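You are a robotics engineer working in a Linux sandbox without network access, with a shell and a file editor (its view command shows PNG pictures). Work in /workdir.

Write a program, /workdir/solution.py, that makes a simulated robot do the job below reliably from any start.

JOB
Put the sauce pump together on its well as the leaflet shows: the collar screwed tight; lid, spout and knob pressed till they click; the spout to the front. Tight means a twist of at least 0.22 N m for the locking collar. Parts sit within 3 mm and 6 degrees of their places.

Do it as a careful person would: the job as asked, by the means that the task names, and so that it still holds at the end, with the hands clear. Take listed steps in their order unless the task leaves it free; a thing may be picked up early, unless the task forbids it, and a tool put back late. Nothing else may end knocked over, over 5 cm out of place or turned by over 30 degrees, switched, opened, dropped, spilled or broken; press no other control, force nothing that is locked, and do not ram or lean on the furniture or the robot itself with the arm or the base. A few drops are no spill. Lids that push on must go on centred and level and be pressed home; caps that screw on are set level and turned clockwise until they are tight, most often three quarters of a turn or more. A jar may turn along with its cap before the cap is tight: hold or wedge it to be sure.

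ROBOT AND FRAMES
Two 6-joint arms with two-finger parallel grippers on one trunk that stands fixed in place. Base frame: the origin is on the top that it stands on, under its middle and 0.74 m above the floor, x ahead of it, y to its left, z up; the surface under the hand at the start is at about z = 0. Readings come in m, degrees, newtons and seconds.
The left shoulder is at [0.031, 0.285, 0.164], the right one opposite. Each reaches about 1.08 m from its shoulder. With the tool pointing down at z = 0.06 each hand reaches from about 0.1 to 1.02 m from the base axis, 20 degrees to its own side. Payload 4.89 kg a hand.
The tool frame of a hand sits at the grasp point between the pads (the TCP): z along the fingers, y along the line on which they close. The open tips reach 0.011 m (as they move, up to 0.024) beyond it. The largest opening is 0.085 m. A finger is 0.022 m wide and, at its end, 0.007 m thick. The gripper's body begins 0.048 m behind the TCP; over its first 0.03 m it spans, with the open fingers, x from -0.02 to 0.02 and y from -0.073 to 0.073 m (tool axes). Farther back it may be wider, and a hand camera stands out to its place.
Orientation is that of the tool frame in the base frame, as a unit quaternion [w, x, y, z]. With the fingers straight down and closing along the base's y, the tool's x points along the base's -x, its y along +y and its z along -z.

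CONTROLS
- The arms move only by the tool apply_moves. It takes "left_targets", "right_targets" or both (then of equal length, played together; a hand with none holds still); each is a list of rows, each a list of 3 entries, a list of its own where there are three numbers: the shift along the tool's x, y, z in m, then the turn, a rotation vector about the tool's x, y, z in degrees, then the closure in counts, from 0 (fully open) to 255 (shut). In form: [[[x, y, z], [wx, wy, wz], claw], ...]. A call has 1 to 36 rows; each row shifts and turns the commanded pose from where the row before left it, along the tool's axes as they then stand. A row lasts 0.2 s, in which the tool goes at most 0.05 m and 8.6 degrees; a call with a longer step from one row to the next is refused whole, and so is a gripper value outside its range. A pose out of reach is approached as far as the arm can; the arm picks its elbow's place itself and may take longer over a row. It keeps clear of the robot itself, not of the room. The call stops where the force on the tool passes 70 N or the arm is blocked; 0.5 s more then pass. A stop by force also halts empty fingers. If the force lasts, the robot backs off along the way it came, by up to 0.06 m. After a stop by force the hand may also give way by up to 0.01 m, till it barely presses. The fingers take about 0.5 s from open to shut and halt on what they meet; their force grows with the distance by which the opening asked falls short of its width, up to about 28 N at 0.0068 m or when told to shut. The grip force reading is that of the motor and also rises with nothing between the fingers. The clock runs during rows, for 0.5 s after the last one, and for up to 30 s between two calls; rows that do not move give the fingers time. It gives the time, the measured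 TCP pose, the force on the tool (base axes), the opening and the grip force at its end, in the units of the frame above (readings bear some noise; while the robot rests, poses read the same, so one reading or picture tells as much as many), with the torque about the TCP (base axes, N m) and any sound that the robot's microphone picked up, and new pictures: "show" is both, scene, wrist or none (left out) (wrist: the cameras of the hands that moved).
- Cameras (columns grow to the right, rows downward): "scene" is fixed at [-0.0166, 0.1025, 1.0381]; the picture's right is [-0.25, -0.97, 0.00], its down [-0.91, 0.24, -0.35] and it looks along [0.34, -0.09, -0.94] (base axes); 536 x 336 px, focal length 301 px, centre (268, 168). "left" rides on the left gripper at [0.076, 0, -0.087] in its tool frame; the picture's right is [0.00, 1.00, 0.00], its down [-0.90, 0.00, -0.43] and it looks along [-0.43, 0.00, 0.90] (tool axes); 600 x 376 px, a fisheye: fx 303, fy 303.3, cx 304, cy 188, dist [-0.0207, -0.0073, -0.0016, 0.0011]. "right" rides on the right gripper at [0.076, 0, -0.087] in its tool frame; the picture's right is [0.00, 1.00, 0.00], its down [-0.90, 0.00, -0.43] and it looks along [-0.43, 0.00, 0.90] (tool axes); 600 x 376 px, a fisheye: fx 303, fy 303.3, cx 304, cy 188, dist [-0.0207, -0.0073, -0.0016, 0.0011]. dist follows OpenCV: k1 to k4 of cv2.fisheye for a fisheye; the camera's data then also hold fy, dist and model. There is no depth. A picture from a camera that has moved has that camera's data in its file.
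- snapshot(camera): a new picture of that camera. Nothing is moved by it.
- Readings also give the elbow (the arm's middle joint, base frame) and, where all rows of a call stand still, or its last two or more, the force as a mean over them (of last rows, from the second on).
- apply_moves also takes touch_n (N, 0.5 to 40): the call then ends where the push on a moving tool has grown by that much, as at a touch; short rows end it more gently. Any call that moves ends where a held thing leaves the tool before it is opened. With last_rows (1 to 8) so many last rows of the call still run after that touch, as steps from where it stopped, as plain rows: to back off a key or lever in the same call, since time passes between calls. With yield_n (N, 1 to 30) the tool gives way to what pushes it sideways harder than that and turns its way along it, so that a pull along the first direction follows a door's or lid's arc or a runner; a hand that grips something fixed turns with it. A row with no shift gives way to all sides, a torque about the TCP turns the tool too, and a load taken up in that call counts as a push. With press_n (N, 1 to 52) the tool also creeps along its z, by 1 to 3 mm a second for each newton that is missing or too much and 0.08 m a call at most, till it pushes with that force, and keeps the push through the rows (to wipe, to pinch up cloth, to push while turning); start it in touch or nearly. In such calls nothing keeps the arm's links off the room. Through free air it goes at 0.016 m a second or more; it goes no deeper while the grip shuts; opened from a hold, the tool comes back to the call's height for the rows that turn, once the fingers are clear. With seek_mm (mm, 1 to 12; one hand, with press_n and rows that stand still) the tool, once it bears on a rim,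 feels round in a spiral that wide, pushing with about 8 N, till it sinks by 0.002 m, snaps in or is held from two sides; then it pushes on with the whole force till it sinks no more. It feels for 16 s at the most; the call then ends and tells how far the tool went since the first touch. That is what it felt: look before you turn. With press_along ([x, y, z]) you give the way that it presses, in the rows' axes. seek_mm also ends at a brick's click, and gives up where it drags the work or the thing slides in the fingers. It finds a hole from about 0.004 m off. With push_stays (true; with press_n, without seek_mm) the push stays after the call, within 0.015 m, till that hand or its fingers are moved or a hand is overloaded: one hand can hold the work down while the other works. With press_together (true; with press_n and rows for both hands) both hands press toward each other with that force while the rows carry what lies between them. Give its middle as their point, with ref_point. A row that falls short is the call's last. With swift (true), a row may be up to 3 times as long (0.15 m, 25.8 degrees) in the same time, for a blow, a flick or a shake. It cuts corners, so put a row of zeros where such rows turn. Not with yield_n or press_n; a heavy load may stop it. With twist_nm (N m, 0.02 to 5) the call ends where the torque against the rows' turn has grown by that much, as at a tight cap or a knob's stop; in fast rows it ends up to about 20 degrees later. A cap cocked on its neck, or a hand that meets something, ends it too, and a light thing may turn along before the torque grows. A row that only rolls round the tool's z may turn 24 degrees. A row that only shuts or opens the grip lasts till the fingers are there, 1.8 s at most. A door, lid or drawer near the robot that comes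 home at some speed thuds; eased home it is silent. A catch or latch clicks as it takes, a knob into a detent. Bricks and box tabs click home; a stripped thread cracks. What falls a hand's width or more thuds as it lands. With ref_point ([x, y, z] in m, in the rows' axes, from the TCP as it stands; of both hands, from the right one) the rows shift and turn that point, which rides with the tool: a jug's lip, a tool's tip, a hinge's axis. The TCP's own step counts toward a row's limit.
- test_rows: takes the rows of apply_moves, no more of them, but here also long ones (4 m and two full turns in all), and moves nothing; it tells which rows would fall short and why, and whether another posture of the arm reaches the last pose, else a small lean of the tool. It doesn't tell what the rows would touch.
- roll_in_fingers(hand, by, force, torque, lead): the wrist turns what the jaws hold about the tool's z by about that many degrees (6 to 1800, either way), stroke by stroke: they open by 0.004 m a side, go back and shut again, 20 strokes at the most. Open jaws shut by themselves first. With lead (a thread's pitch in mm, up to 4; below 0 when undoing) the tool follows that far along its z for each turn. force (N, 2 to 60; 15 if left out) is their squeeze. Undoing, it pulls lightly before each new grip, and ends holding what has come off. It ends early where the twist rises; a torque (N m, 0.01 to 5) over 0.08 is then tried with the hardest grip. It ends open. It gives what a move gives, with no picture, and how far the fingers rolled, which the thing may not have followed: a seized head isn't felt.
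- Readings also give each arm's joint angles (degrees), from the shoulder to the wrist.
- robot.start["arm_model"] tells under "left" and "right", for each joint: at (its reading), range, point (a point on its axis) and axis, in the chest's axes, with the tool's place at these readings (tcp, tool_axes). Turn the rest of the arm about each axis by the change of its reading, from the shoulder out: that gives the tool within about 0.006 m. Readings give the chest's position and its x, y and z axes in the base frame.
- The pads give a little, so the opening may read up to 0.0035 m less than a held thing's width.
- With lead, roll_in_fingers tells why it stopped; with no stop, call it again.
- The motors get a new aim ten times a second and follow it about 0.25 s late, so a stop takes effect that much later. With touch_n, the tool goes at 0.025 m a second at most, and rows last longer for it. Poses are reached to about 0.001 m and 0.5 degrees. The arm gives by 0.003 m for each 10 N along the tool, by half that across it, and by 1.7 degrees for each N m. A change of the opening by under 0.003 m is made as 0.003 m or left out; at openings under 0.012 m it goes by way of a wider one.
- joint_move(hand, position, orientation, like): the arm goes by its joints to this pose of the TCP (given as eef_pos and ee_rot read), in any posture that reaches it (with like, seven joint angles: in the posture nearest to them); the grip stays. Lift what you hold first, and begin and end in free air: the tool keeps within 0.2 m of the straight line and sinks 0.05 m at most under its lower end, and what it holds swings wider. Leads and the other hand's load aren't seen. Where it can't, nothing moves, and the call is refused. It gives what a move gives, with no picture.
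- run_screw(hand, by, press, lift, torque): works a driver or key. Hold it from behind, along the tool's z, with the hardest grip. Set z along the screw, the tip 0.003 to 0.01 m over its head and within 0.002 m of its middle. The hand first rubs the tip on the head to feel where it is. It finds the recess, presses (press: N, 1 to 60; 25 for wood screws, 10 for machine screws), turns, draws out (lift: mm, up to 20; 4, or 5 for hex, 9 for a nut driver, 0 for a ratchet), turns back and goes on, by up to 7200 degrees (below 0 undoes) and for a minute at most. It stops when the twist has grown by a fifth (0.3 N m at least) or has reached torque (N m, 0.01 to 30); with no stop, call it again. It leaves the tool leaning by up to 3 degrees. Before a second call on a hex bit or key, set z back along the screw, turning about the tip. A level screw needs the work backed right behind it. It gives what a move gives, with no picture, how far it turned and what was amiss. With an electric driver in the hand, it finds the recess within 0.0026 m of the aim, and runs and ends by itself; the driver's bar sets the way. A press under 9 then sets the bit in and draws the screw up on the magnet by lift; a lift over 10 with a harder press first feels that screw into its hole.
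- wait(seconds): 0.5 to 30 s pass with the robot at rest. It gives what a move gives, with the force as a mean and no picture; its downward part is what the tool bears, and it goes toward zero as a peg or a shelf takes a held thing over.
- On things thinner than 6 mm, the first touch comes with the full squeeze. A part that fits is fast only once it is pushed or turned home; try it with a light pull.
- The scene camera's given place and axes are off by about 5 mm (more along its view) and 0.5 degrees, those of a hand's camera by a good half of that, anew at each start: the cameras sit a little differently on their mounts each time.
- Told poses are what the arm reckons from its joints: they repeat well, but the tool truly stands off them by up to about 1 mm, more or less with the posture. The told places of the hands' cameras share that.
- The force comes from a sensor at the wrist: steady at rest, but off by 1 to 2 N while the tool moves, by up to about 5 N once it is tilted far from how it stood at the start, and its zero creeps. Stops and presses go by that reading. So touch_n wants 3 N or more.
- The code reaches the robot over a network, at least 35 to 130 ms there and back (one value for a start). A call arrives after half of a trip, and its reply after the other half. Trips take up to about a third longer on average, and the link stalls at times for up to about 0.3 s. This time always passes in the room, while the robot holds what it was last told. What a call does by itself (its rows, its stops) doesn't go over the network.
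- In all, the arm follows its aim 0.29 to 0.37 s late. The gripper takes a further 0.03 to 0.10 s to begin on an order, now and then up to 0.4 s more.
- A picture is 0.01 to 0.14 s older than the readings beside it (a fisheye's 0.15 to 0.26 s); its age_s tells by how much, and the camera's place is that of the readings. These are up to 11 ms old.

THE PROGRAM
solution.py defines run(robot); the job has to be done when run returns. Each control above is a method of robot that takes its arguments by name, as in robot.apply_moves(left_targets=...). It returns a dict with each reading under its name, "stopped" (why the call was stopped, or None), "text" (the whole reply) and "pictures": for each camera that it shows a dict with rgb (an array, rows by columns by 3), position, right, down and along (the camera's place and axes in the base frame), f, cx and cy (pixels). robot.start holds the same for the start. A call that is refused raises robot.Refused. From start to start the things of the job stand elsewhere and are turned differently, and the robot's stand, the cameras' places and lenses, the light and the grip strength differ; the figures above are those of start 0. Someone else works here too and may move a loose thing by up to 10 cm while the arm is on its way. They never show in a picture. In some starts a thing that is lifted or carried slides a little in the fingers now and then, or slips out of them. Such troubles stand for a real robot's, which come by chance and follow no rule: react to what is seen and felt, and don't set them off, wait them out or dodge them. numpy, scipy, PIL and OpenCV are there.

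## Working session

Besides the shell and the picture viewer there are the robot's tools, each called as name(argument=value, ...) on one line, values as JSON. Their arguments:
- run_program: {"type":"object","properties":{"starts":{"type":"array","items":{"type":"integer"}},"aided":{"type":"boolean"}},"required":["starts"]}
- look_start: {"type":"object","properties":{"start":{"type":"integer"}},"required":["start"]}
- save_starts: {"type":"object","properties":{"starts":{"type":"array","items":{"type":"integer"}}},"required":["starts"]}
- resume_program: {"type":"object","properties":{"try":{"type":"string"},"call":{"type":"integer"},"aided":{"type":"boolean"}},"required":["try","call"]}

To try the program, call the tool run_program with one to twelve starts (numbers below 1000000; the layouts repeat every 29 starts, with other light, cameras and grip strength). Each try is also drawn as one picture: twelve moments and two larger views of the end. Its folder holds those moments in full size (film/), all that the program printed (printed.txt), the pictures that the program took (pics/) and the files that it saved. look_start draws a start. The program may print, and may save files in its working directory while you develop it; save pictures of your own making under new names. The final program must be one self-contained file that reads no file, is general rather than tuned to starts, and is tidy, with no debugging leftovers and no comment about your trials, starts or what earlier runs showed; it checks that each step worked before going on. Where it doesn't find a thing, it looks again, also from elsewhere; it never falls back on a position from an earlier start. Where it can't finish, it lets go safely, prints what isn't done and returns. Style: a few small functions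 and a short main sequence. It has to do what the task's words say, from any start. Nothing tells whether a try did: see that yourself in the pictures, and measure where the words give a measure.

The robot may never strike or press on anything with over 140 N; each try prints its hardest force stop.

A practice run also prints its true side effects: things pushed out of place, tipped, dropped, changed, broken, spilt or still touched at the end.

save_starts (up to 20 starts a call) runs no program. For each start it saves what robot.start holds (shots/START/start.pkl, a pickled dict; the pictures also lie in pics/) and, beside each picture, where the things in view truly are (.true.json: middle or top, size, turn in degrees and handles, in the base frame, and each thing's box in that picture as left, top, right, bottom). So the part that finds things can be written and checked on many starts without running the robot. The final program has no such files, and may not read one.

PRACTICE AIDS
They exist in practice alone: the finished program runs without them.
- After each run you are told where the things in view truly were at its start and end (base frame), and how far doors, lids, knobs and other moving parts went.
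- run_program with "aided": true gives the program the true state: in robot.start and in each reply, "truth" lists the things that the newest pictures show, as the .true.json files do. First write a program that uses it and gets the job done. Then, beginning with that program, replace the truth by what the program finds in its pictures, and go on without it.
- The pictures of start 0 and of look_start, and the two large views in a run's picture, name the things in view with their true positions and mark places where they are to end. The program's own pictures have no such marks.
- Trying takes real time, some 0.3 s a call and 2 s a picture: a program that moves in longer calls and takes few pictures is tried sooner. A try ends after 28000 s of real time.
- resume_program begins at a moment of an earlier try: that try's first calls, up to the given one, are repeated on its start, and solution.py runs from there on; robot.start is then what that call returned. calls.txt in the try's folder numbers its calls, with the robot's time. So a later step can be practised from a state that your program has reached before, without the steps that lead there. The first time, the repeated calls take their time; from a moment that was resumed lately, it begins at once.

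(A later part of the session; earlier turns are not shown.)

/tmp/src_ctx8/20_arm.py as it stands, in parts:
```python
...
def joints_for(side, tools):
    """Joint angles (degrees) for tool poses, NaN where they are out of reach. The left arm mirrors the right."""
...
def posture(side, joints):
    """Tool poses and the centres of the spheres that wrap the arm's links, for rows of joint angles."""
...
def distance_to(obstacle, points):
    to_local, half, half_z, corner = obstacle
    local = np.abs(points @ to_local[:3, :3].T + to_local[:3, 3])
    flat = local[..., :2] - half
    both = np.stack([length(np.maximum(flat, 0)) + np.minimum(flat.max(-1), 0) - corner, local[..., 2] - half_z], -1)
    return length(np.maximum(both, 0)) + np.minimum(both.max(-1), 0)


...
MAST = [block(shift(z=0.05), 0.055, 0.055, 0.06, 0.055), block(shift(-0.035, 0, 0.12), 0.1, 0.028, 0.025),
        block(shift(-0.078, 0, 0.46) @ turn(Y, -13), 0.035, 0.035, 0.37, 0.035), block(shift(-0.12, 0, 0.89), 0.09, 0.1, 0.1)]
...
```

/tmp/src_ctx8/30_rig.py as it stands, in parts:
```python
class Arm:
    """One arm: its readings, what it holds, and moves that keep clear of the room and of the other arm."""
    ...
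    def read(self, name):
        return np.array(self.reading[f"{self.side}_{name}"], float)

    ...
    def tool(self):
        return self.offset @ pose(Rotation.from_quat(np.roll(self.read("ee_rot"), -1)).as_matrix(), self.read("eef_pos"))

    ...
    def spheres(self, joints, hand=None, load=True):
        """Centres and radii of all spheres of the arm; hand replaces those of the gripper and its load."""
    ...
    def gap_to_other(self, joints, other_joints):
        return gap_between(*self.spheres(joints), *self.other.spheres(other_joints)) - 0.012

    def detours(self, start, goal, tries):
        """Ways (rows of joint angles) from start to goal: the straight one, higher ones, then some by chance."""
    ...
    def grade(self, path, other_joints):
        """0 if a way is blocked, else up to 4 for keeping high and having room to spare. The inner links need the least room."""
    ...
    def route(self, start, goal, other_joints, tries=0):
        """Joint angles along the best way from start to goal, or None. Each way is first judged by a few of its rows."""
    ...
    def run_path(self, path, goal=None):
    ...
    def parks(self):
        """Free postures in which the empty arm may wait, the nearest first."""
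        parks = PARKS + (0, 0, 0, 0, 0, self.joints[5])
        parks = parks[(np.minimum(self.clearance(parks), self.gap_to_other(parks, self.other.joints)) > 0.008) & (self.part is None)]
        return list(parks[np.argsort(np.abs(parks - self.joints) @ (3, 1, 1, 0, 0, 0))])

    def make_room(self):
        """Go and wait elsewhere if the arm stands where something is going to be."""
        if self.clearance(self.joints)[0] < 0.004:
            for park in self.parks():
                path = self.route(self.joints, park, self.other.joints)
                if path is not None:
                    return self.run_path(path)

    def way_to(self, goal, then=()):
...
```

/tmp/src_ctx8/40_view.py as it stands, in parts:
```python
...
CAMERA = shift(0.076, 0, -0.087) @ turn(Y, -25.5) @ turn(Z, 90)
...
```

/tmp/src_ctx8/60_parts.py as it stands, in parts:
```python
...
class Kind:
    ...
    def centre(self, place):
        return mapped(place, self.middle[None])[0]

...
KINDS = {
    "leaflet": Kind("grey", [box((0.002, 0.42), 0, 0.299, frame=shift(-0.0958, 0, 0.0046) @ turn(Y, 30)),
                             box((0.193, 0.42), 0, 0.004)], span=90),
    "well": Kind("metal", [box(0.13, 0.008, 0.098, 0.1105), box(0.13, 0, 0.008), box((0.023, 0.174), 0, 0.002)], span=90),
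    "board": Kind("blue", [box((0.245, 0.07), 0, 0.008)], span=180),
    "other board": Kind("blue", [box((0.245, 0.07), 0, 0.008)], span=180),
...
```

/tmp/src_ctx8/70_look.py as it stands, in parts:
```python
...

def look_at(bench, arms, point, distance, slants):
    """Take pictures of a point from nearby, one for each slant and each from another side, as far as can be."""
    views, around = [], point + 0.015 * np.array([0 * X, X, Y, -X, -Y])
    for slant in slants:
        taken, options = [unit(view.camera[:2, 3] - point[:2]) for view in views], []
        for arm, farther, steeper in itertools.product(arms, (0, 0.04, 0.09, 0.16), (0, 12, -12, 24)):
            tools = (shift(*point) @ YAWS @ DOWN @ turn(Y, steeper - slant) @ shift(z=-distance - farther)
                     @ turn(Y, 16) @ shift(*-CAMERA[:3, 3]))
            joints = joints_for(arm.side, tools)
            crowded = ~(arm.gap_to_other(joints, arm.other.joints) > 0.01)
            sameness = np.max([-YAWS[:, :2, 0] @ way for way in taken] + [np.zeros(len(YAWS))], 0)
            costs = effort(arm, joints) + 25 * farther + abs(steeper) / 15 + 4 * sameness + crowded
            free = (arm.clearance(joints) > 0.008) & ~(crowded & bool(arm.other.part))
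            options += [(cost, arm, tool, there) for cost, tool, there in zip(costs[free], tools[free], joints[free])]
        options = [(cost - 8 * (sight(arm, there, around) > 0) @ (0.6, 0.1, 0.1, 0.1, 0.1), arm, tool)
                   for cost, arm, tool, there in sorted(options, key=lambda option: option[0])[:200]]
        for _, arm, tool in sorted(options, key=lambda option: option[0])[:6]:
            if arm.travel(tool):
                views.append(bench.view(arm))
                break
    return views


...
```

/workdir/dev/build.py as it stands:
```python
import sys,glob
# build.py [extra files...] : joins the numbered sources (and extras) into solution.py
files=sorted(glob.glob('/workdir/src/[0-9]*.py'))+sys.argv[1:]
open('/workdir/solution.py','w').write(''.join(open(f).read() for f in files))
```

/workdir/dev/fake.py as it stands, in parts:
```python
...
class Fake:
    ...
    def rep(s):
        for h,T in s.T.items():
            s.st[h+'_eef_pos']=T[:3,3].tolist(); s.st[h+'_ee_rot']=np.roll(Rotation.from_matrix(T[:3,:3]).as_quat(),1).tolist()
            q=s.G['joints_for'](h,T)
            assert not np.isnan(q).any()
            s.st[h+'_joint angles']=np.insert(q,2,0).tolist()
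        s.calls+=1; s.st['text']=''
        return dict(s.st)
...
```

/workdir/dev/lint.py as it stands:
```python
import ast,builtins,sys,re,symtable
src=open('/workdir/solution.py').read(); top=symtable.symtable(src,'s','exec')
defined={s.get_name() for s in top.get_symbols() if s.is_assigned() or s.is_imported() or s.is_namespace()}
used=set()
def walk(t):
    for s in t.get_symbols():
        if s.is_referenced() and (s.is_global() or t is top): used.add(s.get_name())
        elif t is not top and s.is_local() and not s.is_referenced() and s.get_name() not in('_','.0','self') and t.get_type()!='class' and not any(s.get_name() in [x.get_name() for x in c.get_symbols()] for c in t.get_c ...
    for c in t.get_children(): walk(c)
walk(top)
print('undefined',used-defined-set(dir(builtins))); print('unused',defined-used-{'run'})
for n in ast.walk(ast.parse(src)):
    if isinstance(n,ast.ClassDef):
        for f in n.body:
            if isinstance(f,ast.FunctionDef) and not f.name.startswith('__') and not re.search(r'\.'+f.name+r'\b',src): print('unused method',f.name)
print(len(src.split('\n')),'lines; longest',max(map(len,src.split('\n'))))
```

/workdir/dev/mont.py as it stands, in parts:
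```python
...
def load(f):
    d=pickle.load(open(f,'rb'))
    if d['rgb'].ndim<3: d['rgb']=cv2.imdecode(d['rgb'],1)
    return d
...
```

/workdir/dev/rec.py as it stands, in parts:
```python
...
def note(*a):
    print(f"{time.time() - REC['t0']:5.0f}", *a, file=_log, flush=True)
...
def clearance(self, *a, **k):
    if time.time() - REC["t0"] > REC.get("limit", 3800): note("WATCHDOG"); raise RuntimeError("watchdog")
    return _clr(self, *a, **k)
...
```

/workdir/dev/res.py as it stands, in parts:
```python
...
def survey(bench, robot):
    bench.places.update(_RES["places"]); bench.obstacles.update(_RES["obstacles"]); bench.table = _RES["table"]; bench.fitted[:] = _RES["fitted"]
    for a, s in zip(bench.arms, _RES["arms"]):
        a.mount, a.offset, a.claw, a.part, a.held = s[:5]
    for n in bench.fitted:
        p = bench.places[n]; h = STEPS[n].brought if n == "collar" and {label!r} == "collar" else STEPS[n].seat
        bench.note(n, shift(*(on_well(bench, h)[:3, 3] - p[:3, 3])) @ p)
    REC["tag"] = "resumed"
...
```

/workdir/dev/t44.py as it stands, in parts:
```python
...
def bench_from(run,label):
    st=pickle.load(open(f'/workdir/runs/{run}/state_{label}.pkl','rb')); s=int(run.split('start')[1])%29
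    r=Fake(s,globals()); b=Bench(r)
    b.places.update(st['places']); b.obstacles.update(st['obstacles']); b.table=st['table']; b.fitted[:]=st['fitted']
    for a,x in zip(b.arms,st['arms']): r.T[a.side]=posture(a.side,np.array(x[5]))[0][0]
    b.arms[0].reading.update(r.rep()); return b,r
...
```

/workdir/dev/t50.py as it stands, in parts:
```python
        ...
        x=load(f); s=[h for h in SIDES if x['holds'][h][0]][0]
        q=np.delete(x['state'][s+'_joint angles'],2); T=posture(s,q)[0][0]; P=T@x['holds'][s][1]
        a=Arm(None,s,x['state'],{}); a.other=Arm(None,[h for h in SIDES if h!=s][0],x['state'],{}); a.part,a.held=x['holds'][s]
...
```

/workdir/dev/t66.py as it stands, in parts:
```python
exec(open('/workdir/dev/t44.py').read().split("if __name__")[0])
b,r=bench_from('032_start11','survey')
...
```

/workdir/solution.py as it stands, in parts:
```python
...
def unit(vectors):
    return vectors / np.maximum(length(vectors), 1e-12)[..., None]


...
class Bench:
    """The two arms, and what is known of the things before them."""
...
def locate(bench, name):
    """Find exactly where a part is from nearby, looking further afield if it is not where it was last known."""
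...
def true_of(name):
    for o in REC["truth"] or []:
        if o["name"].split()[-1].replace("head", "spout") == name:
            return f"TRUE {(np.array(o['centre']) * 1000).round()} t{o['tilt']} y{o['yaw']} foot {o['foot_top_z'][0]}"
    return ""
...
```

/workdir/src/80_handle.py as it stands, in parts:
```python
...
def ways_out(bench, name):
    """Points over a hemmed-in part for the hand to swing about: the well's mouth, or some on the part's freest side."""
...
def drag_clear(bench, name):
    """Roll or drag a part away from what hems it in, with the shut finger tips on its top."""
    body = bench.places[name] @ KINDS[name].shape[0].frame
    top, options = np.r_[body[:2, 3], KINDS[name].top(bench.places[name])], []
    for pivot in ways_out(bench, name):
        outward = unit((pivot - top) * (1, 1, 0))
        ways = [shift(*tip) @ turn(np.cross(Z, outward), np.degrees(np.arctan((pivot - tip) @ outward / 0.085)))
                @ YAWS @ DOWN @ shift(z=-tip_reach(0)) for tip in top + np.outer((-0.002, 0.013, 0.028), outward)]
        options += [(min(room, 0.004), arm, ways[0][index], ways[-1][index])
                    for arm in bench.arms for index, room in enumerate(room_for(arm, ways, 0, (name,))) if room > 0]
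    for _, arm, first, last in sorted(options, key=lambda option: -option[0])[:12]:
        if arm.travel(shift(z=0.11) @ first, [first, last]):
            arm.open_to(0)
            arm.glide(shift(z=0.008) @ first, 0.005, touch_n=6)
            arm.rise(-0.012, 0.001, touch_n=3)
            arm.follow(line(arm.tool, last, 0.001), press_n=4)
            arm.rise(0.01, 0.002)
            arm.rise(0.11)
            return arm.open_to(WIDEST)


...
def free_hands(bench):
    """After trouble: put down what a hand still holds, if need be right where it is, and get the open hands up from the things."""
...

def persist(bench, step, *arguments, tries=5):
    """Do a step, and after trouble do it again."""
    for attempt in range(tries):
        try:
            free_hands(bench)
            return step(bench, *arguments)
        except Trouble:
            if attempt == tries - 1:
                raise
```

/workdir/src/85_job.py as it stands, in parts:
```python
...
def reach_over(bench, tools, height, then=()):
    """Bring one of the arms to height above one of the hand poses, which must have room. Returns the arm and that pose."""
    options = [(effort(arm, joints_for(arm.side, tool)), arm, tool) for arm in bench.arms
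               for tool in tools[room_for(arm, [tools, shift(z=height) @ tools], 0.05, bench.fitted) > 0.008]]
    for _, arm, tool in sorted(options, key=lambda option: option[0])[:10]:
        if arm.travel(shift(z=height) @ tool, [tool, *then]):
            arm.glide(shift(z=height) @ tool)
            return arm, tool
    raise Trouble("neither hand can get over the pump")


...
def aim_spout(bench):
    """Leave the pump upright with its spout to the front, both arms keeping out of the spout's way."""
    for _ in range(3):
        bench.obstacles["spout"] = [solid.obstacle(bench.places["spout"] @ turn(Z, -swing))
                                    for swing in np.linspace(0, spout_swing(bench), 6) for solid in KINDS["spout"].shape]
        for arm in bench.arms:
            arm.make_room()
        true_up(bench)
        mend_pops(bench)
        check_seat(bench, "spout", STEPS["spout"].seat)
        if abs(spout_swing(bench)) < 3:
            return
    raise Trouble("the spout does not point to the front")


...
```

```bash
cd /workdir && cat dev/t44.py | head -40; cat dev/blind.py
```

```text
exec(open('/workdir/dev/off.py').read())
from fake import Fake
def bench_from(run,label):
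    st=pickle.load(open(f'/workdir/runs/{run}/state_{label}.pkl','rb')); s=int(run.split('start')[1])%29
    r=Fake(s,globals()); b=Bench(r)
    b.places.update(st['places']); b.obstacles.update(st['obstacles']); b.table=st['table']; b.fitted[:]=st['fitted']
    for a,x in zip(b.arms,st['arms']): r.T[a.side]=posture(a.side,np.array(x[5]))[0][0]
    b.arms[0].reading.update(r.rep()); return b,r
if __name__=='__main__':
    b,r=bench_from(sys.argv[1],sys.argv[2])
    for a in b.arms:
        print(a.side,a.joints)
        J=np.array([[s,0,60,60,90,0] for s in range(-130,61,5)],float)
        c,rad=a.spheres(J); known=[p for n,ps in b.obstacles.items() for p in ps]
        print(dict(zip(J[:,0].astype(int).tolist(),(1000*gap_to(known,c[:,4:INNER_SPHERES],rad[4:INNER_SPHERES])).round().astype(int).tolist())))
    a=b.arms[1]
    import cProfile,pstats
    goal=a.joints.copy(); goal[0]=float(sys.argv[3])
    cProfile.run('t=time.time(); print(a.route(a.joints,goal,a.other.joints,tries=30) is None, time.time()-t)','/tmp/prof'); pstats.Stats('/tmp/prof').sort_stats('cumtime').print_stats(12)
# blind run of the real control flow on shuffled layouts: vision = truth, contacts faked, true collisions logged
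exec(open('/workdir/dev/off.py').read())
from fake import Fake
STATES={}
for f in sorted(glob.glob('/workdir/runs/*/state_survey.pkl')): STATES[int(f.split('start')[1].split('/')[0])%29]=f
def solids(name,place):
    shape=KINDS[name].shape
    return [s.obstacle(place) for s in (WELL_WALLS+shape[1:] if name=='well' else shape+BOARD_PEGS*(name in BOARDS))]
def layout(seed):
    rng=np.random.default_rng(seed); s=int(rng.integers(29)); st=pickle.load(open(STATES[s],'rb'))
    w=np.round(st['places']['well'][:2,3]-(0.008,0),2)+(0.008,0); r=Fake(s,globals()); b=Bench(r); U=rng.uniform
    at=lambda x,y,yaw,z=0: shift(w[0]+x,w[1]+y,z)@turn(Z,yaw)
    W={'well':at(0,0,0)}
    def ok(name,p,gap=0.004):
        sp=KINDS[name].wrapped(p); ob=MAST+list(FEET.values())+[o for n,q in W.items() for o in solids(n,q) if not (name=='plunger' and n=='board') and not (p[2,3]>0.005 and n=='well' and o[2]<0.006)]
        if gap_to(ob,sp[None,:,:3],sp[:,3])[0]<gap or sp[:,0].min()<0.0: return False
        return all(a.clearance(a.joints)[0]>0 and gap_to(solids(name,p),*a.spheres(a.joints))[0]>0.002 for a in b.arms)
    def put(name,gen):
        for _ in range(3000):
            p=gen()
            if ok(name,p): W[name]=p; return
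        raise RuntimeError(name)
    W['leaflet']=at(U(.25,.31),U(-.13,.12),U(-6,6))
    W['other board']=at(-.055,-.26,90)
    if U()<.15: del W['other board']; put('other board',lambda:at(U(-.17,-.05),U(-.26,-.15),U(75,105)))
    for _ in range(300):
        W.pop('board',0); put('board',lambda:at(U(-.14,.09),U(.17,.3),U(65,115))); p=W['board']@shift(.09,0,.008)
        if ok('plunger',p): W['plunger']=p; break
    put('lid',lambda:at(U(.03,.16),U(-.41,-.14),U(0,90)))
    put('spout',lambda:at(U(-.24,.18),U(-.49,-.03),U(0,360))@KINDS['spout'].rests[int(rng.integers(1,3))])
    for n in ('barrel','collar','knob','ring','spring','ball'):
        ys=(-.11,.41) if n in ('barrel','spring','ball') else (-.49,.14)
        lie=U()<{'barrel':.05,'spring':.15,'knob':.05}.get(n,0)
        def gen():
            p=at(U(-.26,.16),U(*ys),U(0,360))@KINDS[n].rests[int(lie)]
            return shift(z=STEP_UP)@p if inside_well(KINDS[n].centre(p),W) else p
        put(n,gen)
    return r,W,st['table']-np.r_[0,0]
class View:
    def __init__(s,arm,picture):
        s.arm=arm; s.camera=arm.tool@CAMERA; s.picture=picture
        s.sees={n for n,p in WORLD.items() if sight(arm,arm.joints,(KINDS[n].centre(p)*(1,1,0)+(0,0,.1 if n=='well' else KINDS[n].top(p)))[None])[0]>0.2 or n=='leaflet'}
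def measure_table(bench,views):
    bench.table=TABLE; back,side=np.maximum(bench.table[1]+(0.01,0.08),(0.67,0.62))
    bench.obstacles['walls']=[block(shift(back+0.5),0.5,2,2),block(shift(y=side+0.5),2,0.5,2)]
def search(name,views,table,places,area,may_lean=False):
    return (WORLD[name],0.6) if name in WORLD and any(name in v.sees for v in views) else (None,0.0)
def calibrate(shape,place,views): return WORLD['well']
def still_there(*a): return True
def best_fit(shape,guesses,views,*a):
    if not views: EV.append('noview')
    return guesses[0],0.5*bool(views)
def check_ball(bench):
    if not look_at(bench,bench.arms,on_well(bench,0.1)[:3,3],0.2,(0,)): EV.append('noballview')
def check_spring(*a): pass
def press(arm,limit): arm.clicked=True
def turn_collar(arm,h): return 1
def lower(arm,tool): arm.rise(tool[2,3]-arm.tool[2,3]); return True
WIDTH=[0]; TAG=['']; CUR=[None]
def wrapf(fn,before=None,after=None):
    inner=globals()[fn]
    def outer(*a,**k):
        if before: before(*a)
        try: r=inner(*a,**k)
        except Trouble as t:
            if not hasattr(t,'told'): t.told=1; EV.append(f'T:{t}')
            raise
        if after: after(r,*a)
        return r
    globals()[fn]=outer
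def _take(b,n,t): WIDTH[0]=KINDS[n].width; TAG[0]=CUR[0]=n
wrapf('take',_take,lambda r,b,n,t:r and WORLD.pop(n))
wrapf('let_go',lambda b,a:WORLD.__setitem__(a.part,a.tool@a.held))
wrapf('fit_part',None,lambda r,b,n:WORLD.__setitem__(n,b.places[n]))
wrapf('true_up',lambda b:WIDTH.__setitem__(0,KINDS['knob' if 'knob' in b.fitted else 'plunger'].width),lambda r,b:'spout' in b.fitted and WORLD.__setitem__('spout',b.places['spout']))
wrapf('screw_collar'); wrapf('aim_spout'); wrapf('survey'); wrapf('move_aside',lambda b,n:EV.append('aside '+n))
_rise=Arm.rise
def rise(self,h,step=0.015,**o): return _rise(self,-0.01 if o.get('touch_n')==3 and h==-0.015 else h,step,**o)
Arm.rise=rise
def rows(self,rows,**o):
    R=self.robot; h=self.side; T=R.T[h]; Q=[]
    for d,w,c in rows: T=T@shift(*d)@turn(np.array(w),1); Q.append(T)
    J=joints_for(h,np.array(Q))
    if np.isnan(J).any(): EV.append(f'REACH {TAG[0]}')
    else:
        c,rad=self.spheres(J,load=False); sel=slice(LINK_SPHERES[0],None if self.claw==0 else len(LINK_RADII))
        for n,p in WORLD.items():
            g=gap_to(solids(n,p),c[:,sel],rad[sel]).min()
            if g<-0.002 and not (n==CUR[0] and self.claw==0 and False): HIT[(TAG[0],h[0],n)]=min(HIT.get((TAG[0],h[0],n),0),round(g*1000))
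        g=self.gap_to_other(J,self.other.joints).min()+0.012
        if g<0: HIT[(TAG[0],h[0],'arm')]=round(g*1000)
    r=R.apply_moves(**{h+'_targets':rows}); r['stopped']=None
    if rows[-1][2]==255: R.st[h+'_opening']=r[h+'_opening']=WIDTH[0]
    self.reading.update(r); return r
Arm.rows=rows
_B=Bench.__init__
def init(self,robot): _B(self,robot); BENCH[:]=[self]
Bench.__init__=init; BENCH=[]
import io,signal
def alarm(*a): raise TimeoutError
signal.signal(signal.SIGALRM,alarm)
def one(seed):
    global WORLD,TABLE,EV,HIT
    r,WORLD,TABLE=layout(seed); EV,HIT=[],{}; TAG[0]='survey'; t=time.time(); out=io.StringIO(); W0=dict(WORLD); signal.alarm(500)
    try:
        with contextlib.redirect_stdout(out): run(r)
    except TimeoutError: out.write('TIMEOUT '+TAG[0])
    except AssertionError: out.write('ASSERT '+TAG[0])
    signal.alarm(0)
    print(seed,f'{time.time()-t:.0f}s',r.calls,out.getvalue().strip().replace('The pump is put together.','ok'),dict(collections.Counter(EV)) or '',HIT or '',flush=True)
    return W0
if __name__=='__main__':
    for seed in range(int(sys.argv[1]),int(sys.argv[2])): one(seed)
```

```bash
cd /workdir && cat > dev/t70.py <<'EOF'
exec(open('/workdir/dev/t44.py').read().split("if __name__")[0])
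b,r=bench_from('044_start141','survey')
d=pickle.load(open('/workdir/runs/047_start141/v008_see_spout.pkl','rb'))
for a in b.arms:
    q=np.delete(np.array(d['state'][a.side+'_joint angles']),2); r.T[a.side]=posture(a.side,q)[0][0]
b.arms[0].reading.update(r.rep())
for n,p in d['places'].items(): b.note(n,p)
for a in b.arms: print(a.side,a.joints,a.clearance(a.joints),a.gap_to_other(a.joints,a.other.joints),len(a.parks()))
_w=Arm.way_to
def way_to(self,goal,then=()):
    t=time.time(); w=_w(self,goal,then); q=joints_for(self.side,goal)
    print('way',self.side,q.round(0),self.clearance(q),self.gap_to_other(q,self.other.joints),w is not None,round(time.time()-t,1)); return w
Arm.way_to=way_to
View=lambda arm,p: type('V',(),dict(camera=arm.tool@CAMERA))
k=KINDS['knob']; c=k.centre(b.places['knob']); print(c)
print(len(look_at(b,b.arms,c,0.16+k.size/3,(15,40))))
for n,p in b.places.items(): print(n,p[:3,3].round(3))
EOF
python3 dev/t70.py
```

```text
left [ 62.  -20.6 153.8 157.   90.7   1.7] [0.0078] [0.2545] 38
right [ -60.   -25.1   70.1   45.1   90.1 -121.8] [0.025] [0.2545] 40
[ 0.0517 -0.1833  0.0122]
way left [ 69.  17. 114. 137.  78. 114.] [0.025] [0.0144] False 6.7
way left [ 70.  16. 117. 142.  80. 131.] [0.0166] [0.0313] False 6.9
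way left [ 78.  27.  96. 121.  90.   3.] [0.025] [-0.0564] False 7.6
way left [ 77.  26.  96. 122.  90.  17.] [0.025] [-0.0606] False 7.2
way left [ 79.  27.  95. 121.  90. -11.] [0.025] [-0.0502] False 7.3
way left [ 76.  26.  97. 122.  89.  31.] [0.025] [-0.0621] False 7.0
way left [ 70.  17. 118. 152.  72. -47.] [0.0155] [0.0354] False 6.7
way left [ 68.  18. 115. 143.  68. -65.] [0.025] [0.0193] False 6.6
way left [ 64.  17. 127. 167.  61. -50.] [0.025] [0.0686] False 6.6
way left [ 62.  18. 122. 152.  56. -70.] [0.025] [0.0519] False 6.5
way left [ 71.  11. 122. 153.  77. -32.] [0.0159] [0.0577] False 6.9
way left [ 68.  11. 120. 147.  71. -50.] [0.025] [0.0436] False 6.6
0
leaflet [ 0.558  0.226 -0.003]
well [0.308 0.15  0.   ]
board [ 0.253 -0.11  -0.001]
other board [ 0.319  0.435 -0.001]
lid [ 0.425 -0.146 -0.001]
knob [ 0.052 -0.183 -0.001]
ring [0.29  0.152 0.009]
collar [ 0.212  0.064 -0.001]
barrel [0.343 0.242 0.   ]
spout [0.07  0.024 0.013]
plunger [0.336 0.525 0.008]
spring [0.354 0.426 0.011]
ball [0.357 0.05  0.   ]
```

```bash
cd /workdir && cat > dev/t71.py <<'EOF'
exec(open('/workdir/dev/t70.py').read().split("_w=Arm")[0])
a=b.arms[0]
goal=np.array([70.,17,114,137,78,114.])
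for i,path in enumerate(a.detours(a.joints,goal,0)):
    g=a.clearance(path,slim=0.0045); k=g.argmin()
    c,rad=a.spheres(path[k]); 
    names={'mast%d'%j:[m] for j,m in enumerate(MAST)}; names.update(b.obstacles)
    worst=min((min((distance_to(o,c[0])-rad)[4:].min() for o in os_),n,int(np.argmin(np.min([distance_to(o,c[0])-rad for o in os_],0)[4:]))+4) for n,os_ in names.items())
    print(i,len(path),k,round(g.min(),4),worst,a.grade(path,a.other.joints))
t=time.time()
print([a.route(a.joints,p,a.other.joints,tries=0) is not None for p in a.parks()],time.time()-t)
EOF
python3 dev/t71.py
```

```text
left [ 62.  -20.6 153.8 157.   90.7   1.7] [0.0078] [0.2545] 38
right [ -60.   -25.1   70.1   45.1   90.1 -121.8] [0.025] [0.2545] 40
0 27 13 -0.0304 (np.float64(-0.030429477847554166), 'mast2', 121) 0
1 45 27 -0.0175 (np.float64(-0.017454042078286547), 'mast2', 121) 0
2 33 12 -0.0197 (np.float64(-0.019715618164807637), 'mast2', 121) 0
3 46 24 -0.0092 (np.float64(-0.009245359952246276), 'mast2', 121) 0
4 51 31 -0.0037 (np.float64(-0.003718534531296974), 'mast2', 121) 0
5 41 3 -0.0138 (np.float64(-0.013792245887527504), 'mast1', 59) 0
6 54 3 -0.0006 (np.float64(-0.0005699850944064643), 'mast1', 51) 0
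7 55 2 -0.003 (np.float64(-0.002978469582487815), 'mast1', 57) 0
8 50 3 -0.013 (np.float64(-0.013027180037781569), 'mast1', 59) 0
9 62 2 -0.003 (np.float64(-0.002978469582487815), 'mast1', 57) 0
10 61 2 -0.0052 (np.float64(-0.005217080730024008), 'mast1', 57) 0
11 66 3 -0.0119 (np.float64(-0.011864884336916626), 'mast1', 59) 0
12 77 2 -0.0052 (np.float64(-0.005217080730024008), 'mast1', 57) 0
[False, False, False, False, False, False, False, True, False, False, False, True, False, False, False, True, False, False, False, True, False, False, True, False, False, False, False, True, True, False, False, True, True, False, False, True, True, False] 14.008290767669678
```

```bash
cd /workdir && cp -r src /tmp/src_ctx10 && cat src/10_math.py | head -30 && python3 - <<'EOF'
import re
def sub(f,a,b):
    s=open(f).read(); assert s.count(a)==1,(f,a,s.count(a)); open(f,'w').write(s.replace(a,b))
sub('src/70_look.py','''def look_at(bench''','''def cheapest(options, count):
    """Of options (cost, arm, ...), each arm's cheapest few, the cheapest first."""
    taken = collections.Counter()
    for option in sorted(options, key=lambda option: option[0]):
        taken[option[1].side] += 1
        if taken[option[1].side] <= count:
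            yield option


def look_at(bench''')
sub('src/70_look.py','''in sorted(options, key=lambda option: option[0])[:200]]
        for _, arm, tool in sorted(options, key=lambda option: option[0])[:6]:''','''in cheapest(options, 160)]
        for _, arm, tool in cheapest(options, 5):''')
sub('src/85_job.py','sorted(options, key=lambda option: option[0])[:10]:','cheapest(options, 8):')
sub('src/80_handle.py','options += [(min(room, 0.004), arm,','options += [(-min(room, 0.004), arm,')
sub('src/80_handle.py','sorted(options, key=lambda option: -option[0])[:12]:','cheapest(options, 8):')
sub('src/30_rig.py','''    def make_room(self):
        """Go and wait elsewhere if the arm stands where something is going to be."""
        if self.clearance(self.joints)[0] < 0.004:
            for park in self.parks():
                path = self.route(self.joints, park, self.other.joints)
                if path is not None:
                    return self.run_path(path)
''','''    def retire(self):
        """Go and wait in the nearest free posture to which there is a way."""
        for park in self.parks():
            path = self.route(self.joints, park, self.other.joints)
            if path is not None:
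                return self.run_path(path)
''')
sub('src/85_job.py','''            arm.make_room()
''','''            if arm.clearance(arm.joints)[0] < 0.004:
                arm.retire()
''')
sub('src/80_handle.py','''    """Do a step, and after trouble do it again."""
    for attempt in range(tries):
        try:
            free_hands(bench)
''','''    """Do a step, and after trouble do it again; the last two times, the arms begin from free postures."""
    for attempt in range(tries):
        try:
            free_hands(bench)
            for arm in bench.arms if attempt >= max(tries - 2, 1) else ():
                arm.retire()
''')
EOF
grep -n "^import\|^from" src/*.py; grep -n "collections" src/*.py
```

```text
import collections
import contextlib
import functools
import itertools

import cv2
import numpy as np
from scipy.ndimage import distance_transform_edt
from scipy.spatial.transform import Rotation

X, Y, Z = np.eye(3)
SIDES = ("left", "right")


class Trouble(Exception):
    """A step did not go as planned."""


# ---------------------------------------------------------------- poses (4 x 4 matrices)

def pose(rotation=np.eye(3), position=(0, 0, 0)):
    result = np.eye(4)
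    result[:3, :3], result[:3, 3] = rotation, position
    return result


def shift(x=0.0, y=0.0, z=0.0):
    return pose(position=(x, y, z))


src/10_math.py:1:import collections
src/10_math.py:2:import contextlib
src/10_math.py:3:import functools
src/10_math.py:4:import itertools
src/10_math.py:6:import cv2
src/10_math.py:7:import numpy as np
src/10_math.py:8:from scipy.ndimage import distance_transform_edt
src/10_math.py:9:from scipy.spatial.transform import Rotation
src/10_math.py:1:import collections
src/60_parts.py:56:Step = collections.namedtuple("Step", "floors brought seat clicks")
src/70_look.py:101:    taken = collections.Counter()
```

```bash
cd /workdir && python3 - <<'EOF'
def sub(f,a,b,n=1):
    s=open(f).read(); assert s.count(a)==n,(f,a,s.count(a)); open(f,'w').write(s.replace(a,b))
sub('src/80_handle.py','''tries=5):
    """Do a step, and after trouble do it again; the last two times, the arms begin from free postures."""''','''tries=7):
    """Do a step, and after trouble do it again; from the third time on, the arms begin from free postures."""''')
sub('src/80_handle.py','if attempt >= max(tries - 2, 1) else ()','if attempt > 1 else ()')
sub('src/85_job.py','tries=2','tries=3',3)
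EOF
python3 dev/t70.py | head -20
cat > tmp/xd.py <<'EOF'

def run(robot):
    bench = Bench(robot); survey(bench, robot)
    for name in ("spring", "knob", "collar", "barrel"):
        locate(bench, name); a = true_of(name); p = KINDS[name].centre(bench.places[name])
        print(name, "way", unit((ways_out(bench, name)[0] - (bench.places[name] @ KINDS[name].shape[0].frame)[:3, 3]) * (1, 1, 0)))
        drag_clear(bench, name); locate(bench, name); print("  ", a, "->", true_of(name))
    for arm in bench.arms: arm.retire()
EOF
cat dev/res.py; head -c 1200 runs/047_start141/solution.py | head -5; tail -n 40 solution.py | cut -c1-160
```

```text
left [ 62.  -20.6 153.8 157.   90.7   1.7] [0.0078] [0.2545] 38
right [ -60.   -25.1   70.1   45.1   90.1 -121.8] [0.025] [0.2545] 40
[ 0.0517 -0.1833  0.0122]
way left [ 69.  17. 114. 137.  78. 114.] [0.025] [0.0144] False 6.7
way left [ 70.  16. 117. 142.  80. 131.] [0.0166] [0.0313] False 6.6
way left [ 78.  27.  96. 121.  90.   3.] [0.025] [-0.0564] False 7.5
way left [ 77.  26.  96. 122.  90.  17.] [0.025] [-0.0606] False 7.7
way left [ 79.  27.  95. 121.  90. -11.] [0.025] [-0.0502] False 7.8
way right [  66.  -36.  153.  117.   91. -114.] [0.025] [0.135] True 0.1
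way right [ 85. -27. 153. 128. 114.  84.] [0.025] [0.1344] True 0.1
2
leaflet [ 0.558  0.226 -0.003]
well [0.308 0.15  0.   ]
board [ 0.253 -0.11  -0.001]
other board [ 0.319  0.435 -0.001]
lid [ 0.425 -0.146 -0.001]
knob [ 0.052 -0.183 -0.001]
ring [0.29  0.152 0.009]
collar [ 0.212  0.064 -0.001]
barrel [0.343 0.242 0.   ]
import sys,os,pickle,subprocess
# res.py RUNDIR LABEL : builds a solution that goes on from a saved state
d,label=sys.argv[1:3]
path=f'/workdir/runs/{d}/state_{label}.pkl'
st=pickle.load(open(path,'rb'))
open('/workdir/tmp/resume_tail.py','w').write(f'''
_RES = pickle.loads({pickle.dumps(st)!r})
REC["calls"] = _RES["calls"]
def survey(bench, robot):
    bench.places.update(_RES["places"]); bench.obstacles.update(_RES["obstacles"]); bench.table = _RES["table"]; bench.fitted[:] = _RES["fitted"]
    for a, s in zip(bench.arms, _RES["arms"]):
        a.mount, a.offset, a.claw, a.part, a.held = s[:5]
    for n in bench.fitted:
        p = bench.places[n]; h = STEPS[n].brought if n == "collar" and {label!r} == "collar" else STEPS[n].seat
        bench.note(n, shift(*(on_well(bench, h)[:3, 3] - p[:3, 3])) @ p)
    REC["tag"] = "resumed"
if _RES['fitted']:
    def empty_well(bench): pass
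_fit_part = fit_part
def fit_part(bench, name):
    if name not in _RES["fitted"]: _fit_part(bench, name)
_screw = screw_collar
def screw_collar(bench):
    if {label!r} != "screwed" and "ring" not in _RES["fitted"]: _screw(bench)
''')
subprocess.run(['python3','/workdir/dev/build.py','/workdir/dev/rec.py','/workdir/tmp/resume_tail.py']+sys.argv[3:])
print('call',st['calls'],st['fitted'])
import collections
import contextlib
import functools
import itertools

wrap("screw_collar", lambda r, b: save_state(b, "screwed"), tag=lambda b: "screw")
wrap("press_with_tips", lambda r, b: print("tips"), tag=lambda b: "tips")
wrap("true_up", tag=lambda b: "true")
wrap("aim_spout", tag=lambda b: "aim")
wrap("free_hands")
_clr = Arm.clearance
def clearance(self, *a, **k):
    if time.time() - REC["t0"] > REC.get("limit", 3800): note("WATCHDOG"); raise RuntimeError("watchdog")
    return _clr(self, *a, **k)
Arm.clearance = clearance
wrap("drag_clear", tag=lambda b, name: "drag_" + name)
wrap("check_ball", tag=lambda b: "peek_ball")

_RES = pickle.loads(b'\x80\x04\x95\xb91\x00\x00\x00\x00\x00\x00}\x94(\x8c\x06places\x94}\x94(\x8c\x07leaflet\x94\x8c\x16numpy._core.multiarray\x94\x8c\x0c_recon
REC["calls"] = _RES["calls"]
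def survey(bench, robot):
    bench.places.update(_RES["places"]); bench.obstacles.update(_RES["obstacles"]); bench.table = _RES["table"]; bench.fitted[:] = _RES["fitted"]
    for a, s in zip(bench.arms, _RES["arms"]):
        a.mount, a.offset, a.claw, a.part, a.held = s[:5]
    for n in bench.fitted:
        p = bench.places[n]; h = STEPS[n].brought if n == "collar" and 'survey' == "collar" else STEPS[n].seat
        bench.note(n, shift(*(on_well(bench, h)[:3, 3] - p[:3, 3])) @ p)
    REC["tag"] = "resumed"
if _RES['fitted']:
    def empty_well(bench): pass
_fit_part = fit_part
def fit_part(bench, name):
    if name not in _RES["fitted"]: _fit_part(bench, name)
_screw = screw_collar
def screw_collar(bench):
    if 'survey' != "screwed" and "ring" not in _RES["fitted"]: _screw(bench)

def run(robot):
    bench = Bench(robot); survey(bench, robot)
    for name in ("ring", "spout", "knob", "spring", "collar"):
        locate(bench, name); a = true_of(name); p = KINDS[name].centre(bench.places[name])
        if name == "ring": bench.places["well"] = shift(y=0.004) @ bench.places["well"]
        print(name, "way", unit((ways_out(bench, name)[0] - (bench.places[name] @ KINDS[name].shape[0].frame)[:3, 3]) * (1, 1, 0)))
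        if name == "ring": bench.places["well"] = shift(y=-0.004) @ bench.places["well"]
        drag_clear(bench, name); locate(bench, name); print("  ", a, "->", true_of(name))
```

```bash
cd /workdir && python3 dev/res.py 044_start141 survey tmp/xd.py && tail -8 solution.py | cut -c1-150
```

```text
call 33 []

def run(robot):
    bench = Bench(robot); survey(bench, robot)
    for name in ("spring", "knob", "collar", "barrel"):
        locate(bench, name); a = true_of(name); p = KINDS[name].centre(bench.places[name])
        print(name, "way", unit((ways_out(bench, name)[0] - (bench.places[name] @ KINDS[name].shape[0].frame)[:3, 3]) * (1, 1, 0)))
        drag_clear(bench, name); locate(bench, name); print("  ", a, "->", true_of(name))
    for arm in bench.arms: arm.retire()
```

resume_program(try="044_start141", call=33, aided=true)

```text
start 141: the program ran to its end; ended at 304 s after 67 calls; force stops 0; side effects: none; picture: runs/048_start141/film.png
truly, at the start (base frame, m): pump barrel middle [0.342, 0.242, 0.048], turned 162.0 degrees; valve ball middle [0.357, 0.048, 0.008], turned -51.0 degrees; pump spring middle [0.381, 0.42, 0.011], turned -10.0 degrees; pump plunger middle [0.336, 0.524, 0.061], turned -100.0 degrees; portion ring middle [0.319, 0.149, 0.016], turned -46.0 degrees; well lid middle [0.425, -0.145, 0.017], turned -121.0 degrees; locking collar middle [0.213, 0.064, 0.013], turned 111.0 degrees; spout head middle [0.108, 0.053, 0.01], turned 64.0 degrees; pump knob middle [0.05, -0.185, 0.013], turned 117.0 degrees; leaflet middle [0.555, 0.227, 0.133], turned -91.0 degrees; drying board middle [0.253, -0.11, 0.011], turned -90.0 degrees; drying board middle [0.32, 0.436, 0.012], turned -100.0 degrees
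truly, at the end (base frame, m): pump barrel middle [0.361, 0.26, 0.048], turned 163.0 degrees; valve ball middle [0.357, 0.048, 0.008], turned -51.0 degrees; pump spring middle [0.403, 0.419, 0.011], turned 84.0 degrees; pump plunger middle [0.336, 0.524, 0.061], turned -100.0 degrees; portion ring middle [0.319, 0.149, 0.016], turned -46.0 degrees; well lid middle [0.425, -0.145, 0.017], turned -121.0 degrees; locking collar middle [0.191, 0.085, 0.013], turned 111.0 degrees; spout head middle [0.108, 0.053, 0.01], turned 64.0 degrees; pump knob middle [0.043, -0.185, 0.013], turned 116.0 degrees; leaflet middle [0.555, 0.227, 0.133], turned -91.0 degrees; drying board middle [0.32, 0.436, 0.012], turned -100.0 degrees; drying board middle [0.253, -0.11, 0.011], turned -90.0 degrees
spring way [1. 0. 0.]
   TRUE [381. 420.  11.] t90 y-10.0 foot 0.0 -> TRUE [403. 419.  11.] t90 y84.0 foot 0.0
knob way [1. 0. 0.]
   TRUE [  50. -185.   13.] t0 y117.0 foot 0.0 -> TRUE [  43. -185.   13.] t0 y116.0 foot 0.0
collar way [-0.7071  0.7071  0.    ]
   TRUE [213.  64.  13.] t0 y111.0 foot 0.0 -> TRUE [191.  85.  13.] t0 y111.0 foot 0.0
barrel way [0.7071 0.7071 0.    ]
   TRUE [342. 242.  48.] t0 y162.0 foot 0.0 -> TRUE [361. 260.  48.] t0 y163.0 foot 0.0
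```

```bash
cd /workdir && cat dev/build.py && python3 dev/build.py && wc solution.py && awk '{ if (length($0)>141) print FILENAME": "FNR": "length($0) }' solution.py; python3 dev/lint.py 2>&1 | tail -20; python3 -m pyflakes solution.py 2>&1 | head; grep -n "make_room\|truth\|open(\|pickle" solution.py; sed -n 1,90p solution.py
```

```text
import sys,glob
# build.py [extra files...] : joins the numbered sources (and extras) into solution.py
files=sorted(glob.glob('/workdir/src/[0-9]*.py'))+sys.argv[1:]
open('/workdir/solution.py','w').write(''.join(open(f).read() for f in files))
 1703 10836 87547 solution.py
unused local nearest_views kind
unused local nearest_views place
unused local search table
unused local __init__ reading
unused local sight rays
unused local look_round need
unused local look_at around
unused local survey robot
unused local room_for arm
unused local room_for ignore
unused local room_for spheres
unused local wriggle pivot
unused local way_down tool
unused local things_round name
unused local ways_out way
unused local drag_clear ways
unused local reach_over tools
undefined {'self', 'place'}
unused set()
1704 lines; longest 141
python3.13: No module named pyflakes
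import collections
import contextlib
import functools
import itertools

import cv2
import numpy as np
from scipy.ndimage import distance_transform_edt
from scipy.spatial.transform import Rotation

X, Y, Z = np.eye(3)
SIDES = ("left", "right")


class Trouble(Exception):
    """A step did not go as planned."""


# ---------------------------------------------------------------- poses (4 x 4 matrices)

def pose(rotation=np.eye(3), position=(0, 0, 0)):
    result = np.eye(4)
    result[:3, :3], result[:3, 3] = rotation, position
    return result


def shift(x=0.0, y=0.0, z=0.0):
    return pose(position=(x, y, z))


def turn(axis, degrees):
    return pose(Rotation.from_rotvec(np.multiply(axis, degrees), degrees=True).as_matrix())


def nudge(step):
    """The pose of a shift (m) and a rotation vector (radians)."""
    return pose(cv2.Rodrigues(np.asarray(step[3:], float))[0], step[:3])


def inverse(frame):
    return pose(frame[:3, :3].T, -frame[:3, :3].T @ frame[:3, 3])


def mapped(frame, points):
    return points @ np.swapaxes(frame[..., :3, :3], -1, -2) + frame[..., None, :3, 3]


def length(vectors):
    return np.sqrt(dot(vectors, vectors))


def dot(a, b):
    return np.einsum("...i,...i->...", a, b)


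def unit(vectors):
    return vectors / np.maximum(length(vectors), 1e-12)[..., None]


def rotation_between(a, b):
    """The rotation vector (degrees, in a's axes) that turns pose a to pose b."""
    return Rotation.from_matrix(a[:3, :3].T @ b[:3, :3]).as_rotvec(degrees=True)


def tilt_of(frame):
    return np.degrees(np.arccos(np.clip(frame[2, 2], -1, 1)))


def yaw_of(frame):
    return np.degrees(np.arctan2(frame[1, 0], frame[0, 0]))


def line(a, b, step=0.04, angle=7.0):
    """Poses on the straight way from a (left out) to b."""
    offset, rotation = b[:3, 3] - a[:3, 3], rotation_between(a, b)
    count = int(max(1, np.ceil(length(offset) / step), np.ceil(length(rotation) / angle)))
    return [shift(*offset * part) @ a @ turn(rotation, part) for part in np.arange(1, count + 1) / count]


DOWN = turn(Y, 180)
YAWS = np.array([turn(Z, yaw) for yaw in range(0, 360, 15)])


# ---------------------------------------------------------------- the arms and what they must keep clear of

MIRROR = {"right": np.ones(4), "left": np.array([1.0, -1, 1, 1])}
SHOULDER = np.array([0.06, -0.42, 0.164])
UPPER_ARM, FOREARM, WRIST_SIDE, WRIST_LINK, HAND = 0.425, 0.392, 0.134, 0.1, 0.242
JOINT_RANGE = np.array([[-165, -90, 10, -60, 14, -168], [165, 105, 160, 268, 166, 168]])
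WIDEST, ROOMY = 0.085, 0.025
```

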